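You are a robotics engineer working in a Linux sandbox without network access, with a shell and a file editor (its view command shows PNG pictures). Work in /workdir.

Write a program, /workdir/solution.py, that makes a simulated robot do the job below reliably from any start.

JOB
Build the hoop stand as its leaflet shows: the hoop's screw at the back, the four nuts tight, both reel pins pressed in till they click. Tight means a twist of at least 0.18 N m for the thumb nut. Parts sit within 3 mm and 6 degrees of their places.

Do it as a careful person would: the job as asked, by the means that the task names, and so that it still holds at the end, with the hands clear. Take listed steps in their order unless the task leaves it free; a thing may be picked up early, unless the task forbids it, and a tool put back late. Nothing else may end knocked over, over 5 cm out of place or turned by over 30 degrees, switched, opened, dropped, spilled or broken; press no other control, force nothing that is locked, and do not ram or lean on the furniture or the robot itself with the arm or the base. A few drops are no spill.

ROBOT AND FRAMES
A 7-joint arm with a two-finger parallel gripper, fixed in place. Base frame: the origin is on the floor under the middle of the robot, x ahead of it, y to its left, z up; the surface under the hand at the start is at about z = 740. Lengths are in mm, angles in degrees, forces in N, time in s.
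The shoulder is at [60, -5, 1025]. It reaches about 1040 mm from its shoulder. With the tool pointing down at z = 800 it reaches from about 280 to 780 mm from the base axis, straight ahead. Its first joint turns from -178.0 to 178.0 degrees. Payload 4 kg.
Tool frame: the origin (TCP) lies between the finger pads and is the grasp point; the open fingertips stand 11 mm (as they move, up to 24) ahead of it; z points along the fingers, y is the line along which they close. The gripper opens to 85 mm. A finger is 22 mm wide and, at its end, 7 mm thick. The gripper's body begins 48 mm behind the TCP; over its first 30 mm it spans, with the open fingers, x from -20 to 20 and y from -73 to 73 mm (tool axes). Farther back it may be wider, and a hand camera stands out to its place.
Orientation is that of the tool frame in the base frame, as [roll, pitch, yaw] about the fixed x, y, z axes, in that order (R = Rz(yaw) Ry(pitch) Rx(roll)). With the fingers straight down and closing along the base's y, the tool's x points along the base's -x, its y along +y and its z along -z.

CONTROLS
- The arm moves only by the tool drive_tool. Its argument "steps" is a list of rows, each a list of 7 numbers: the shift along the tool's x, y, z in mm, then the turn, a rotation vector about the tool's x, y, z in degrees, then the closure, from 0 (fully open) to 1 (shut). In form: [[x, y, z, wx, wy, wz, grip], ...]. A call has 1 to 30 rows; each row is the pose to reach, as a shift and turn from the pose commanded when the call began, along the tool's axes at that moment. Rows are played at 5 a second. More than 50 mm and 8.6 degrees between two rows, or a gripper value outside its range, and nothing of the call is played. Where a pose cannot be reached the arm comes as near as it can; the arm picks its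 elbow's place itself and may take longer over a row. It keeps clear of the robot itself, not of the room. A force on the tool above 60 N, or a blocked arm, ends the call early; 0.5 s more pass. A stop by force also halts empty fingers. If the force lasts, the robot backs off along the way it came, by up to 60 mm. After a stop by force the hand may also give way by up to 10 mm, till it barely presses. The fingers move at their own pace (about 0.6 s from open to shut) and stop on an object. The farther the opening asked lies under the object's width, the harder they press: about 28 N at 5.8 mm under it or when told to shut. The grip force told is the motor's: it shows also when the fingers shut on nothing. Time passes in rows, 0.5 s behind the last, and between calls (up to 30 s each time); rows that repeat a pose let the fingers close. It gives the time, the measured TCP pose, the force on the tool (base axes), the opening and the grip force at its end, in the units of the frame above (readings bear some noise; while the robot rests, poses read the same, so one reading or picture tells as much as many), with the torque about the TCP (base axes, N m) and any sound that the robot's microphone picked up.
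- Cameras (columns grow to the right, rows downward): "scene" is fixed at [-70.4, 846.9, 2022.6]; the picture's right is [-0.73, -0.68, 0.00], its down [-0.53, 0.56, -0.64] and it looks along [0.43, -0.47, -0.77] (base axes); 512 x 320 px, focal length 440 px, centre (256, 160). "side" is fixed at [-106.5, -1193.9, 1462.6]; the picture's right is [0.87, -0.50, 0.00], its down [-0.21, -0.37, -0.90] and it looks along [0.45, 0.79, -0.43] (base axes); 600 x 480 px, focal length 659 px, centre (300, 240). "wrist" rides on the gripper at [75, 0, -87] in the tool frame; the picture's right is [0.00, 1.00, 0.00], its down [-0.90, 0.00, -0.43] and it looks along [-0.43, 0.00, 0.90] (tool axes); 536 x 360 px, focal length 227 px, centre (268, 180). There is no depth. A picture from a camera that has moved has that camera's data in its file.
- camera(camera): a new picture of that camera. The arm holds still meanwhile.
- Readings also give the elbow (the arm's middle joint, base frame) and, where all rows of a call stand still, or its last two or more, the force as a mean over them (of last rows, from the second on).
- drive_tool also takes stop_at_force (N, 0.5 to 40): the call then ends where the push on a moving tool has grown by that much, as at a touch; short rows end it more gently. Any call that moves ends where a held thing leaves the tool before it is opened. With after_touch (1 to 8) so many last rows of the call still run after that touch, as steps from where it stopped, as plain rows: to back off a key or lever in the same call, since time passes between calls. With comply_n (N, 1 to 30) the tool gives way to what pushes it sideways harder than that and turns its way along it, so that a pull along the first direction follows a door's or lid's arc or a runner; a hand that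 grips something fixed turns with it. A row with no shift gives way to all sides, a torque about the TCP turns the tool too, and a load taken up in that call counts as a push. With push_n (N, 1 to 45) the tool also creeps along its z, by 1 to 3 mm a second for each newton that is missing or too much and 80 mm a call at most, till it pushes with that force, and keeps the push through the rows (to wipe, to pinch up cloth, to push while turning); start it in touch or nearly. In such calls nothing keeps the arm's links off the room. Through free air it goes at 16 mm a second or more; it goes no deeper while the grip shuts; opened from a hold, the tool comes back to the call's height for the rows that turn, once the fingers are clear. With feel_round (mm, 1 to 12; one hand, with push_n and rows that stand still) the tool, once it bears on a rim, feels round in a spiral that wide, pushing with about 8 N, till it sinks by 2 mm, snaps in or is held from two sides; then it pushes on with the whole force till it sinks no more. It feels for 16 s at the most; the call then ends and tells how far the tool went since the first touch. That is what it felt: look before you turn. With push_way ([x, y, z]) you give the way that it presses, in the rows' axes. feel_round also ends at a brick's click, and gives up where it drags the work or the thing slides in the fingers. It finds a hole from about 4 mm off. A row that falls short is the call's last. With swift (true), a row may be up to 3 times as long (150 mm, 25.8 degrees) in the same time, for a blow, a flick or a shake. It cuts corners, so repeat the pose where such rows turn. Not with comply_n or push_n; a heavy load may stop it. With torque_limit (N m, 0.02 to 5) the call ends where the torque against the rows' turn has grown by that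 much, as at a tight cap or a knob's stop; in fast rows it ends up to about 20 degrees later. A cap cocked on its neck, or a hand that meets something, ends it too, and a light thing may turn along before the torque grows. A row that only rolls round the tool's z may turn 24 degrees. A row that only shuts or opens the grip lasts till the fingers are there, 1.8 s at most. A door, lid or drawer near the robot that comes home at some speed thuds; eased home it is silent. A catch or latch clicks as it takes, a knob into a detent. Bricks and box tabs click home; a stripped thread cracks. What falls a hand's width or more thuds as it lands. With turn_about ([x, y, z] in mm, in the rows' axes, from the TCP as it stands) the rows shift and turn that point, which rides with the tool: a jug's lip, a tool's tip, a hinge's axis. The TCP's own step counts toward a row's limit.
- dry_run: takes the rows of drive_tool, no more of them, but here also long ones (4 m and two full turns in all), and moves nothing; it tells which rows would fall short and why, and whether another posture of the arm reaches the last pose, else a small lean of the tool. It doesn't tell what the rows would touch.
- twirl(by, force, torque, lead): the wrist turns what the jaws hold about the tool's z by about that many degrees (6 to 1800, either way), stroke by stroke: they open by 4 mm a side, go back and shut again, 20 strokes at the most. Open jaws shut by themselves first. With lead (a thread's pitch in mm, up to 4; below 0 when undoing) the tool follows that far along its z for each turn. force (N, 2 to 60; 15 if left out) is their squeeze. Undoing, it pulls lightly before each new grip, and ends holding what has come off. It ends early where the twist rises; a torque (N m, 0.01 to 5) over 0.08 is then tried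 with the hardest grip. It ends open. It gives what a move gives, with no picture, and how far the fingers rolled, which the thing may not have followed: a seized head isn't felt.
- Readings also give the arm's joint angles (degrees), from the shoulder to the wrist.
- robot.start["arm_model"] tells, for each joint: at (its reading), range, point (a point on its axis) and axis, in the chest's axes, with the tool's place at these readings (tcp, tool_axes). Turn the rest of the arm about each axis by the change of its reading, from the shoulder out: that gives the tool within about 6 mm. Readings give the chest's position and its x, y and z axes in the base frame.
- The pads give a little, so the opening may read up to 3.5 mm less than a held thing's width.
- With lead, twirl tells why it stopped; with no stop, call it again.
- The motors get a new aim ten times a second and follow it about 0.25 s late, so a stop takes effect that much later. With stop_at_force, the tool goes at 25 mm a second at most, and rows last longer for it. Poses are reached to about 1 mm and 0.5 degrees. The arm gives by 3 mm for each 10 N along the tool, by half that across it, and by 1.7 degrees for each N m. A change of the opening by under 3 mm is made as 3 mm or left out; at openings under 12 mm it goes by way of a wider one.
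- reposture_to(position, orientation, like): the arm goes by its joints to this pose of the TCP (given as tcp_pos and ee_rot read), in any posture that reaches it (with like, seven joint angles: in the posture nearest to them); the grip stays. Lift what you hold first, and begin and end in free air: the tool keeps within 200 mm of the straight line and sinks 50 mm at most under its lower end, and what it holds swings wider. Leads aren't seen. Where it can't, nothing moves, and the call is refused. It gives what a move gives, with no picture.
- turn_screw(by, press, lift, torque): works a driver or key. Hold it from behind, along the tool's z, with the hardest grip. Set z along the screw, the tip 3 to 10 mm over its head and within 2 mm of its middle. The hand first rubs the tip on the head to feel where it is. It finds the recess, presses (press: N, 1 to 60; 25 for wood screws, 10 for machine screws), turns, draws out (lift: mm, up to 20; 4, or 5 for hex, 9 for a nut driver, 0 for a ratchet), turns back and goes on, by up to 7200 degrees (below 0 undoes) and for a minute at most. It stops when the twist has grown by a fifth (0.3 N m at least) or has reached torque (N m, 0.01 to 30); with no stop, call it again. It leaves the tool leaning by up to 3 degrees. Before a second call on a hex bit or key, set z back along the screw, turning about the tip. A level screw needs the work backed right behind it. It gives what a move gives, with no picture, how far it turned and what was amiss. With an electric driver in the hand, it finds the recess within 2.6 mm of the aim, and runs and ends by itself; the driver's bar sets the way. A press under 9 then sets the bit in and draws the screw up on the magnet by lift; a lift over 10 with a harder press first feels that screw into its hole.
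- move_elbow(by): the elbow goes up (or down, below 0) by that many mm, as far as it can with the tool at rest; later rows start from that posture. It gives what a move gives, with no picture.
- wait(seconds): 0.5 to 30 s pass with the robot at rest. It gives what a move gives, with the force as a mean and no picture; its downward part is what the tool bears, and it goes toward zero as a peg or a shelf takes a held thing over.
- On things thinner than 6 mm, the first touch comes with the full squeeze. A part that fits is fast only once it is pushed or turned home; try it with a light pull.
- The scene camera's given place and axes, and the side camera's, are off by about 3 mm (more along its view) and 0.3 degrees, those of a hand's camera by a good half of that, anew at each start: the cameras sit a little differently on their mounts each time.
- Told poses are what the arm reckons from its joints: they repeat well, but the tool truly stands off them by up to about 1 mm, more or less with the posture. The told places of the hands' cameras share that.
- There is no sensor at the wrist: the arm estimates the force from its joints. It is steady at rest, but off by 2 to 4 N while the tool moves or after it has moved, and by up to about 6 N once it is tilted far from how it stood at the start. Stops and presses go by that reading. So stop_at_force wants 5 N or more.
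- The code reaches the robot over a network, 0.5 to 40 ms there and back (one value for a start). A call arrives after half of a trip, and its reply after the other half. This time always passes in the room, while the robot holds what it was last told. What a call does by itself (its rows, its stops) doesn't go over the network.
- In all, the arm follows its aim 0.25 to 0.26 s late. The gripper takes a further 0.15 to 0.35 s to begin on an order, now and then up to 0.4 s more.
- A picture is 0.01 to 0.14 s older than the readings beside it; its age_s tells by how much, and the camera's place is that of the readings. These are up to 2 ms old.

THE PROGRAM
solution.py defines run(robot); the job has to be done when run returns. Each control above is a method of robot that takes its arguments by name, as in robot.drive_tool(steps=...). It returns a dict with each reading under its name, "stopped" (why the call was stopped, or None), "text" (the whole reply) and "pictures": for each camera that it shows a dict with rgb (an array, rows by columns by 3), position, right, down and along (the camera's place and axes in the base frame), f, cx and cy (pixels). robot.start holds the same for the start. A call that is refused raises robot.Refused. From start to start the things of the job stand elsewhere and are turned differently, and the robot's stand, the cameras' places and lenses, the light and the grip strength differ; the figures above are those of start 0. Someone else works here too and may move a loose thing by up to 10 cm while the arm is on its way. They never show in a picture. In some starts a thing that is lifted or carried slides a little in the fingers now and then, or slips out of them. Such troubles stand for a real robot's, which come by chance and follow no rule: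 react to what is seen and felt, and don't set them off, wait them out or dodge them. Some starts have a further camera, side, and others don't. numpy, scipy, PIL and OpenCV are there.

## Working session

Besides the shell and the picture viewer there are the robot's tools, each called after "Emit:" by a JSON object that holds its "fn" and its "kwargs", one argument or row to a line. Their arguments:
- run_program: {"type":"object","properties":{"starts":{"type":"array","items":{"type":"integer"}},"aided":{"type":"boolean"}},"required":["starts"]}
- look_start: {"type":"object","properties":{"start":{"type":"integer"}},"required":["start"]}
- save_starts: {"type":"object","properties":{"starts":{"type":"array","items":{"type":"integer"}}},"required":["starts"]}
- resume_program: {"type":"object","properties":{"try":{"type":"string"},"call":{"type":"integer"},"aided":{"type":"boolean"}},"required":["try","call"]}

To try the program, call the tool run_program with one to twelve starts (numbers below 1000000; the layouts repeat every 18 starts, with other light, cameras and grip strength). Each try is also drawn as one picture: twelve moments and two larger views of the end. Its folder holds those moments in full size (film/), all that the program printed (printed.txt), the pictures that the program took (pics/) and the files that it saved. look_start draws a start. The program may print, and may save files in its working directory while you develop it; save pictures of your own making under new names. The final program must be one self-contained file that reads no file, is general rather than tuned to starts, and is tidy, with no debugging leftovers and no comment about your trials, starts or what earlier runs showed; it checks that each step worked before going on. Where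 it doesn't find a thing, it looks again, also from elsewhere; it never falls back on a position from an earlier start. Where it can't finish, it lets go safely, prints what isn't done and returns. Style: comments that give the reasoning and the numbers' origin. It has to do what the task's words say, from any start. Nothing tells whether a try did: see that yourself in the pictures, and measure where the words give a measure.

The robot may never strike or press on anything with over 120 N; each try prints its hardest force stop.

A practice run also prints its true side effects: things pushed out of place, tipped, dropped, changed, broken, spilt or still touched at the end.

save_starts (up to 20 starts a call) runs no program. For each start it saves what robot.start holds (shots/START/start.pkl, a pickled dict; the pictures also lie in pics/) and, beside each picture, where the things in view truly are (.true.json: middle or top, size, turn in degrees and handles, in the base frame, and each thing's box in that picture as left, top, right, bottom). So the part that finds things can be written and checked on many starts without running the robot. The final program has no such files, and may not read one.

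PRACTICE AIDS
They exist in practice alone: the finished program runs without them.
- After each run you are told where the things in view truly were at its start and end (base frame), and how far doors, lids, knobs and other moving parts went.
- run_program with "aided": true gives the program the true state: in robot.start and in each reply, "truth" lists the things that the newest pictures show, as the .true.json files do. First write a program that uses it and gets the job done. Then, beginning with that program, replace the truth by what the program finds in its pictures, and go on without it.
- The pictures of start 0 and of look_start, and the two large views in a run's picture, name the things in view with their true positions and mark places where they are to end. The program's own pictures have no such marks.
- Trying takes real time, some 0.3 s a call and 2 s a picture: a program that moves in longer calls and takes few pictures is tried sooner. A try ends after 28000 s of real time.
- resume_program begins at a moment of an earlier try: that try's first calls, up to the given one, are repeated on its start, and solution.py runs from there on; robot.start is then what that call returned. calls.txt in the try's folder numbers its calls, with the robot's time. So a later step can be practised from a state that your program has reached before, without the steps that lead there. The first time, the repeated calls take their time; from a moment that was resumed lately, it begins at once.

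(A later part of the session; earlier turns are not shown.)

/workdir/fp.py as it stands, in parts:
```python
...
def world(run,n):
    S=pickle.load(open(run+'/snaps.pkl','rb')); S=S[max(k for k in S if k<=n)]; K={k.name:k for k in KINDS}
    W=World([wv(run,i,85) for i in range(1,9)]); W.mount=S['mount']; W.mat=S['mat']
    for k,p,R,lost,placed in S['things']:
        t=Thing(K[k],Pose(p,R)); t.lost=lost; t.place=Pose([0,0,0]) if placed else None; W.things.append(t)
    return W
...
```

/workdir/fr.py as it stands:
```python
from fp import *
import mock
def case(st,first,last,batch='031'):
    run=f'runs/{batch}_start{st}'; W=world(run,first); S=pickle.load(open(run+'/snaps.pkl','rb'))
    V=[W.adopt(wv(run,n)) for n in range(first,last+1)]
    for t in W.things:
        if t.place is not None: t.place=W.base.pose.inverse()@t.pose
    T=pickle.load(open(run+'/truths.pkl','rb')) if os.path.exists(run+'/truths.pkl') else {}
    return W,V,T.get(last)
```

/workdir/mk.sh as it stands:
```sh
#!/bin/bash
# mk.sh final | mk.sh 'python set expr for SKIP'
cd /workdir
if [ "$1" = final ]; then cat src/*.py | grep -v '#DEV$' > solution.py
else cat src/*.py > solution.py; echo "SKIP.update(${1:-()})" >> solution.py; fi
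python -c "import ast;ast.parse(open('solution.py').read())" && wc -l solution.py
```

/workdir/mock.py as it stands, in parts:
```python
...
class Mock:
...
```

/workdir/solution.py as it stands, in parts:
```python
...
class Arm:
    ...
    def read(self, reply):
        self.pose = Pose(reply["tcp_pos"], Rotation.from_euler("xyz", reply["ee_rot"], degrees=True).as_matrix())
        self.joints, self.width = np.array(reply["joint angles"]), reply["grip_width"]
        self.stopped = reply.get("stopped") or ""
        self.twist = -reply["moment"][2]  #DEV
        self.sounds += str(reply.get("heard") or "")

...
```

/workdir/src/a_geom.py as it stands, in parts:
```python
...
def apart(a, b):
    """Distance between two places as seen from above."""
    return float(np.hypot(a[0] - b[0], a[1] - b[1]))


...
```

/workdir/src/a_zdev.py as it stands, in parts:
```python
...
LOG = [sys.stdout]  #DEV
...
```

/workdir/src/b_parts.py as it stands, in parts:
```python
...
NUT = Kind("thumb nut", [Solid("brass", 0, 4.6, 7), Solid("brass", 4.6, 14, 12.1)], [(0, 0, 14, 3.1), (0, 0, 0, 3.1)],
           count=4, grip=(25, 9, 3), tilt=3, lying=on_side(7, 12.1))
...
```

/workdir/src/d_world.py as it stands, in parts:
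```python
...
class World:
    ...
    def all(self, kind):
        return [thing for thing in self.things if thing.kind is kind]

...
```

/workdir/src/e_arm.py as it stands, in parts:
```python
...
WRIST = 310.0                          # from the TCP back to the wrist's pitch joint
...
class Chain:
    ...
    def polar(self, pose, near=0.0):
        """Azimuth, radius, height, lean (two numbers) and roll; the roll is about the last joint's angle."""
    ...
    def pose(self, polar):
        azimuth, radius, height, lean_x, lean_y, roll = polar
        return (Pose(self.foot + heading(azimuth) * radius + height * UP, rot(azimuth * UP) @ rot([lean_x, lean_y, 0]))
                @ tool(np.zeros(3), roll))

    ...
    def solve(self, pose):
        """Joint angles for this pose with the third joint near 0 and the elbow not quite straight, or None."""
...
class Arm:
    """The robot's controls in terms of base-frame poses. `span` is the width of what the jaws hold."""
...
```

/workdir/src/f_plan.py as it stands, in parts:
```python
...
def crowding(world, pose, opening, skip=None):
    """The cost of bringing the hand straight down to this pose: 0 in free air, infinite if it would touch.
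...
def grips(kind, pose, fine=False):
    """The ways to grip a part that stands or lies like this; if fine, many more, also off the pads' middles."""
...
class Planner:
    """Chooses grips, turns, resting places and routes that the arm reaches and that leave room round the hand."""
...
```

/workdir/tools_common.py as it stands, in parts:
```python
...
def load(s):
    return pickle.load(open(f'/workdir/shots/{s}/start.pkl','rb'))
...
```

View /workdir/v/a.png

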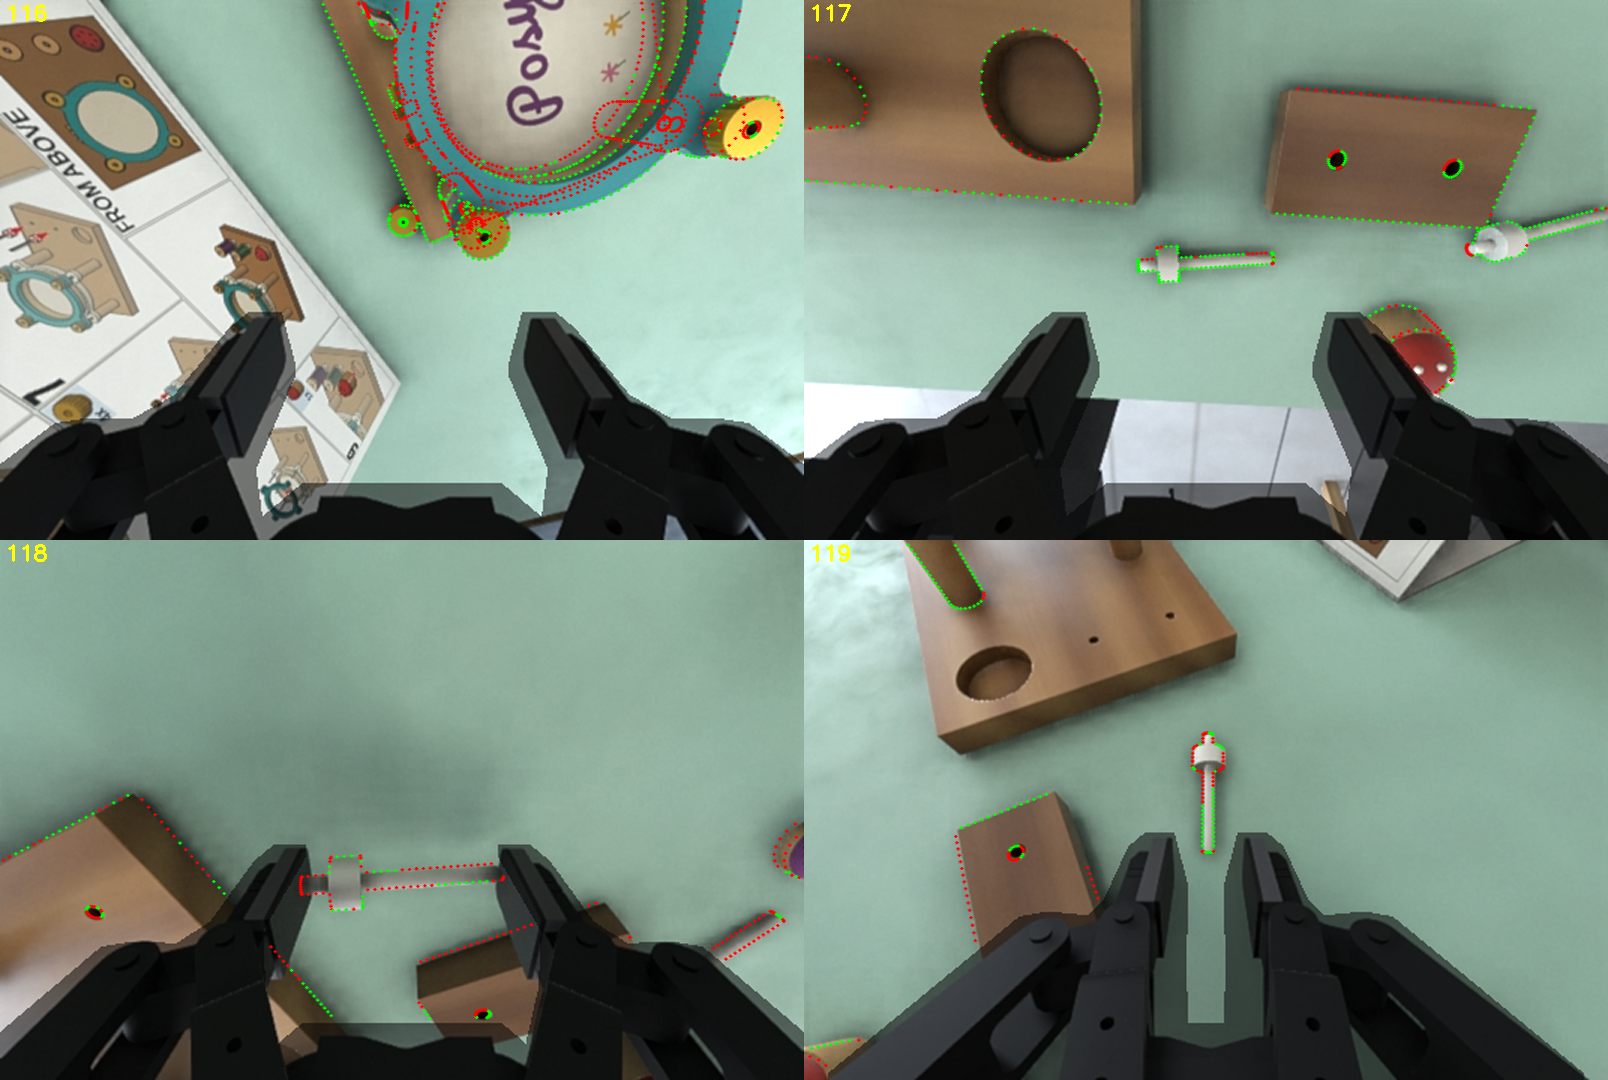

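```bash
cd /workdir; cat > nr3.py <<'E'
from fr import *
LOG[0]=None
st,n=330,119
run=f'runs/034_start{st}'; W=world(run,n)
th=[t for t in W.all(NUT) if t.place is None][0]
r=mock.Mock(st%18); r.start=pickle.load(open(f'shots/{st%18}/start.pkl','rb')); P=Planner(Arm(r),W)
print(P.chain.range, P.chain.foot)
for g in grips(NUT,th.pose,True):
    c=crowding(W,g.pose,g.width+8)
    if c<np.inf: print(c,g.tilt,P.chain.polar(g.pose).round(0),apart(g.pose([0,0,-WRIST]),P.chain.foot),P.chain.solve(g.pose))
E
OMP_NUM_THREADS=1 python nr3.py
```

```text
[[-175.  175.]
 [-126.  126.]
 [-175.  175.]
 [   2.  145.]
 [-175.  175.]
 [-117.  117.]
 [-175.  175.]] [59.8  0.1  0. ]
3.2041965260032783 25 [  5. 629. 770.   7.  24. 165.] 756.3818372885174 None
1.908024132860236 25 [  6. 630. 770.   5.  25. 169.] 758.7139994500604 None
1.2930081304048482 25 [  6. 630. 770.   2.  25. 174.] 760.169823870654 None
1.8604482804712448 25 [  6. 630. 770.   0.  25. 179.] 760.7432809329102 None
3.1614480319239617 25 [   6.  630.  770.   -2.   25. -176.] 760.4320023780076 None
```

```bash
cd /workdir; ./mk.sh final; md5sum solution.py; grep -nE 'DEV|note\(|snapshot|pickle|open\(|SKIP|CALLS|PICTURES|MERITS|truth' solution.py; python -m pyflakes solution.py 2>&1 | head; python - <<'E'
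import ast,re,collections
s=open('solution.py').read(); t=ast.parse(s)
names=[n.name for n in ast.walk(t) if isinstance(n,(ast.FunctionDef,ast.ClassDef))]+[x.id for n in t.body if isinstance(n,ast.Assign) for tt in n.targets for x in ast.walk(tt) if isinstance(x,ast.Name)]
attrs={n.attr for n in ast.walk(t) if isinstance(n,ast.Attribute) and isinstance(n.ctx,ast.Store)}
for n in set(names)|attrs:
    if len(re.findall(r'\b'+n+r'\b',s))<2 and not n.startswith('__'): print('unused',n)
print(max(len(l) for l in s.split('\n')))
E
sed -n '/^# -* pictures/,/^# -* the things on the table/p' solution.py | head -5; cat src/c_view.py
```

```text
1814 solution.py
955feb3ece53fd8a3d7b82f4db41ff1a  solution.py
python3.13: No module named pyflakes
140
# ---------------------------------------------------------------- pictures

# Colours as (log R/G, log B/G) less those of the green mat, which takes out the light's cast
# and the exposure: middle and spread of each, measured on the parts.
COLOURS = {


# ---------------------------------------------------------------- pictures

# Colours as (log R/G, log B/G) less those of the green mat, which takes out the light's cast
# and the exposure: middle and spread of each, measured on the parts.
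COLOURS = {
    "mat": ((0.0, 0.0), (0.06, 0.06)),
    "cream": ((0.2, 0.02), (0.05, 0.07)),
    "wood": ((0.41, -0.25), (0.11, 0.11)),
    "teal": ((-0.5, 0.09), (0.2, 0.08)),
    "green": ((-0.24, -0.28), (0.12, 0.11)),
    "purple": ((0.66, 0.58), (0.25, 0.22)),
    "red": ((0.85, 0.01), (0.22, 0.09)),
    "brass": ((0.39, -0.85), (0.16, 0.2)),
}

# The left finger's outline in the hand camera's picture at four openings, from the knuckle over
# the tip (eighth point) and down the pad's near edge; then the palm's.
FINGER_OUTLINES = {
    0: [32, 360, 186, 255, 202, 252, 232, 255, 238, 243, 247, 208, 257, 199, 267, 199, 267, 240, 265, 285, 260, 360],
    25: [20, 360, 150, 255, 166, 252, 195, 255, 206, 243, 222, 208, 233, 199, 244, 199, 234, 240, 233, 285, 233, 360],
    51: [5, 360, 112, 263, 128, 259, 158, 261, 175, 247, 196, 212, 208, 202, 220, 202, 200, 246, 200, 295, 207, 360],
    85: [-60, 360, 40, 286, 60, 283, 92, 283, 120, 267, 156, 223, 169, 212, 183, 212, 147, 266, 150, 308, 168, 360],
}
PALM_OUTLINE = [(165, 360), (205, 326), (268, 326), (268, 360)]


def hand_mask(shape, opening, holding):
    """1 where the hand camera sees past the hand, with 4 px to spare for the camera's seat."""
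    finger = np.array([np.interp(opening, list(FINGER_OUTLINES), column)
                       for column in zip(*FINGER_OUTLINES.values())]).reshape(-1, 2)
    pad = np.vstack([finger[7:], finger[:6:-1] + [(20, 0), (20, 40), (18, 44), (9, 34)]])
    mask = np.ones(shape, np.uint8)
    for outline in [finger, PALM_OUTLINE] + ([] if holding else [pad]):
        cv2.fillPoly(mask, [np.int32(outline)], 0)
    return cv2.erode(mask & mask[:, ::-1], np.ones((9, 9), np.uint8)).astype(np.float32)


def mat_tone(views):
    """Tone of the mat: the commonest pale green in these pictures."""
    tones = np.vstack([view.tone[view.clear > 0][::5] for view in views])
    green = -tones[:, 0] - tones[:, 1]
    tones = tones[(green > 0.14) & (green < 0.5) & (tones[:, 2] > 4.2)]
    if len(tones) < 500:
        raise Impasse("the green mat is not in sight")
    counts, reds, blues = np.histogram2d(tones[:, 0], tones[:, 1], 100, [[-0.6, 0.4]] * 2)
    red, blue = np.unravel_index(cv2.GaussianBlur(counts, (0, 0), 1.5).argmax(), counts.shape)
    return np.median(tones[np.abs(tones[:, :2] - [reds[red], blues[blue]]).max(1) < 0.06], 0)


class View:
    """A picture with its camera's place and a map of each colour; `opening` is for the hand camera."""

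    def __init__(self, picture, opening=None, holding=False):
        axes = np.array([picture[key] for key in ("right", "down", "along")], float).T
        self.camera = self.told = Pose(picture["position"], Rotation.from_matrix(axes).as_matrix())
        self.f = picture["f"]
        self.centre = np.array([picture["cx"], picture["cy"]]) - 0.5
        self.rgb = picture["rgb"].astype(np.float32)
        self.shape = self.rgb.shape[:2]
        self.clear = np.ones(self.shape, np.float32) if opening is None else hand_mask(self.shape, opening, holding)
        # log R/G, log B/G and log brightness; the 6 keeps black from blowing up.
        level = np.log(cv2.GaussianBlur(self.rgb, (0, 0), 0.7) + 6)
        self.tone = np.dstack([level[..., 0] - level[..., 1], level[..., 2] - level[..., 1], level.mean(2)])
        self.maps = {}

    def sort_colours(self, mat):
        tone = self.tone - mat
        misfit = np.array([(((tone[..., :2] - np.float32(middle)) / np.float32(spread)) ** 2).sum(2)
                           for middle, spread in COLOURS.values()])
        best = np.where(misfit.min(0) < 9, misfit.argmin(0), -1)
        self.maps = {name: (best == i).astype(np.float32) for i, name in enumerate(COLOURS)}
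        self.maps["cream"] *= tone[..., 2] > -0.6
        self.maps["other"] = 1 - self.maps["mat"]

    def colour(self, name):
        """1 where this colour is the likeliest, 0 elsewhere. Names may be joined by '+'."""
        if name not in self.maps:
            self.maps[name] = np.max([self.maps[key] for key in name.split("+")], 0)
        return self.maps[name]

    def paler(self, region):
        """1 where the picture is over 15 % brighter than most of the region's pixels round about."""
        level = self.tone[..., 2]
        filled = np.where(region > 0, level, np.median(level[region > 0]))
        return np.float32(level > cv2.medianBlur(np.uint8(40 * filled + 0.5), 81) / 40 + 0.14)

    def project(self, points, camera=None):
        camera = camera or self.camera
        local = (np.asarray(points, float) - camera.p) @ camera.R
        return np.clip(self.centre + self.f * local[..., :2] / np.maximum(local[..., 2:], 1.0), -9999, 9999)

    def plane(self, corner, step, z):
        """Homography from the cells of a level grid at height z to pixels."""
        lens = np.array([[self.f, 0, self.centre[0]], [0, self.f, self.centre[1]], [0, 0, 1]])
        return lens @ self.camera.R.T @ np.column_stack([[step, 0, 0], [0, step, 0], np.r_[corner, z] - self.camera.p])

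    def silhouette(self, kind, pose, colour=None):
        """1 on the pixels that the thing covers, or its solids of one colour do."""
        mask = np.zeros(self.shape, np.uint8)
        for solid in kind.solids:
            if colour in (None, solid.colour):
                outlines = [cv2.convexHull(np.float32(self.project(pose(solid.ends(solid.corners))).reshape(-1, 2)))]
                if solid.bore:
                    mouths = np.float32(self.project(pose(solid.ends(solid.inner))))
                    through = cv2.intersectConvexConvex(*map(cv2.convexHull, mouths))[1]
                    if through is not None and np.abs(through).max() < 1e4:
                        outlines.append(through)
                cv2.fillPoly(mask, [np.int32(outline * 16) for outline in outlines], 1, shift=4)
        return mask

    def sight(self, kind, pose):
        """The share of the thing's outline that is in the picture and not behind the hand."""
        return float(sample(self.clear, self.project(pose(kind.points))[None]).mean())


def sample(image, pixels, method=cv2.INTER_LINEAR):
    """Values of an image at a two-dimensional array of pixels; 0 outside it."""
    pixels = pixels.astype(np.float32)
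    return cv2.remap(image, pixels[..., 0], pixels[..., 1], method)


# ---------------------------------------------------------------- fitting outlines

def find_edges(view, camera, kind, pose, window, lenient):
    """Looks for each point of a thing's outline and holes within `window` px of where it should be.

    Returns the points that are in sight, their normals in the picture, the pixels at which the
    edge was found, and whether it was. An outline has the solid's colour on its inner side only
    (if lenient, a strong edge may have it on both); a hole is darker than the face round it.
    """
    eye = pose.inverse()(camera.p)
    groups = [(colour, np.vstack([solid.outline(eye) for solid in kind.solids if solid.colour == colour]))
              for colour in kind.colours]
    groups += [(None, np.stack([hole.rim + hole.high * UP, -hole.outward, np.cross(UP, hole.outward)], 1))
               for hole in kind.holes if (eye[2] - hole.high) * (1 if hole.high else -1) > 0.4 * apart(eye, hole.at)]
    # Profiles across the edge run in quarter pixels; `gap` samples (1.75 px) is clear of the blur.
    gap = 7
    offsets = np.arange(-int(4 * window) - gap, int(4 * window) + gap + 1) / 4
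    results = []
    for colour, rows in groups:
        points, outward, along = rows.swapaxes(0, 1)
        pixels = view.project(pose(points), camera)
        tangent = view.project(pose(points + 0.1 * along), camera) - pixels
        normal = tangent[:, ::-1] * [1, -1] / (np.linalg.norm(tangent, axis=1)[:, None] + 1e-9)
        normal *= np.sign(((view.project(pose(points + 0.1 * outward), camera) - pixels) * normal).sum(1))[:, None]
        grid = pixels[:, None] + offsets[None, :, None] * normal[:, None]
        seen = sample(view.clear, grid).min(1) > 0.99
        profile = cv2.GaussianBlur(sample(view.rgb, grid, cv2.INTER_CUBIC), (0, 1), 2.0, sigmaY=1e-3)
        slope = np.gradient(profile, axis=1)[:, gap:-gap] * 4
        if colour is None:
            strength, gate = np.maximum(-slope.sum(2) / np.sqrt(3), 0), 1.0
        else:
            change = profile[:, 2 * gap:] - profile[:, :-2 * gap]
            strength = np.maximum((slope * change).sum(2) / (np.linalg.norm(change, axis=2) + 1e-6), 0)
            own = sample(view.colour(colour), grid)
            gate = own[:, :-2 * gap] * (1 - (0.6 if lenient else 1.0) * own[:, 2 * gap:])
            seen &= sample(view.silhouette(kind, pose, colour), (view.project(pose(points)) + 1.7 * normal)[None])[0] == 0
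            if kind.dyed:  # its dyed and its wooden solids hide each other's rims
                rays = (eye - points) / np.linalg.norm(eye - points, axis=1)[:, None]
                seen &= kind.distance(points + rays * np.arange(2, 50, 3)[:, None, None]).min(0) > -0.4
        peak = np.zeros(strength.shape, bool)
        peak[:, 1:-1] = (strength[:, 1:-1] >= strength[:, :-2]) & (strength[:, 1:-1] > strength[:, 2:])
        merit = strength * gate * peak * np.exp(-0.5 * (offsets[gap:-gap] / window) ** 2)
        best, index = np.clip(merit.argmax(1), 1, merit.shape[1] - 2), np.arange(len(points))
        left, middle, right = (strength[index, best + k] for k in (-1, 0, 1))
        offset = offsets[gap + best] + np.clip((right - left) / (4 * middle - 2 * left - 2 * right + 1e-6), -1, 1) / 4
        found = merit[index, best] > 2.0
        results.append((points[seen], normal[seen], (pixels + offset[:, None] * normal)[seen], found[seen]))
    return [np.concatenate(column) for column in zip(*results)]


def turn_to_screw(views, pose):
    """The hoop's pose, turned to where the brass of its screw shows; as it was if that is hidden or agrees.

    This is good to 2 degrees. Edges are finer, but may take one of the screw's two lugs for the other.
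    """
    within = 180 if len(views) > 1 else 30  # in a single picture, a nut in the background could pass for it
    turns = np.arange(-within, within + 0.1, 0.5)
    points = pose([Pose.flat(0, 0, 0, turn)(HOOP_SCREW) for turn in turns])
    brass = np.sum([sample(view.colour("brass") * view.clear, view.project(points)).mean(1) for view in views], 0)
    brass = cv2.GaussianBlur(brass[None], (0, 0), 3)[0]
    turn = turns[brass.argmax()]
    return pose @ Pose.flat(0, 0, 0, turn) if brass.max() > 0.3 and abs(turn) > 2.5 else pose


def turn_over_if_inverted(view, pose):
    """The pose of a nut that stands on one of its ends, by a close picture from above.

    Along a spoke its flat top varies by under 10 % in brightness, the cone round its neck by 30 %.
    """
    upright = Pose(pose(NUT.middle) - NUT.middle)
    spokes = [radius * heading(np.arange(0, 360, 10)) + NUT.height * UP for radius in (5.5, 7, 8.5, 10)]
    brightness = sample(view.tone, view.project(upright(spokes)))[..., 2]
    return upright @ NUT.inverted if np.median(np.ptp(brightness, axis=0)) > 0.18 else upright


class Fit:
    """A thing's pose, the share and the count of its edge points in sight that agree with it."""

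    def __init__(self, pose, share=0.0, count=0, mount=None):
        self.pose, self.share, self.count, self.mount = pose, share, count, mount


def fit_edges(views, kind, pose, leeway, windows=(4, 2.5, 1.5, 1.5), frame=None, lenient=False, calibrate=False):
    """Moves a thing until its edges lie on those in the pictures.

    leeway: how far the pose may be off along and about the axes of `frame`, by default level axes
    at the thing's middle. With calibrate, the camera's seat on the hand is fitted as well; its
    leeway is what the task gives for it.
    """
    if not views:
        return Fit(pose)
    if kind is HOOP:
        pose = turn_to_screw(views, pose)
    frame = frame or Pose(pose(kind.middle))
    inside = frame.inverse() @ pose
    leeway = np.r_[leeway, np.array([1.8, 1.8, 3.0, 0.2, 0.2, 0.2]) * calibrate]
    free = np.flatnonzero(leeway)
    state = np.zeros(12)

    def placed(state):
        return (frame.stepped(state[:6]) @ inside,
                [view.told.stepped(state[6:]) if calibrate else view.camera for view in views])

    def misses(state):
        now, cameras = placed(state)
        return np.concatenate([((view.project(now(points), camera) - pixels) * normal).sum(1)
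                               for view, camera, (points, normal, pixels, _) in zip(views, cameras, marks)])

    for window in windows:
        now, cameras = placed(state)
        marks = [find_edges(view, camera, kind, now, window, lenient) for view, camera in zip(views, cameras)]
        found = np.concatenate([mark[3] for mark in marks])
        if found.sum() < 8:
            return Fit(pose)
        for softness in (window, window / 2, window / 4):
            miss = misses(state)
            slopes = np.array([(misses(state + 0.01 * np.eye(12)[i]) - miss) / 0.01 for i in free]).T
            # Neighbouring points share their errors, so each counts as if it were 0.7 px off.
            weight = found / (1 + (miss / softness) ** 2) ** 2 / 0.7 ** 2
            normal = slopes.T @ (weight[:, None] * slopes) + np.diag(leeway[free] ** -2.0)
            state[free] -= np.linalg.solve(normal, slopes.T @ (weight * miss) + state[free] / leeway[free] ** 2)
    good = found & (np.abs(misses(state)) < 0.8)
    return Fit(placed(state)[0], float(good.mean()), int(good.sum()), state[6:])
```

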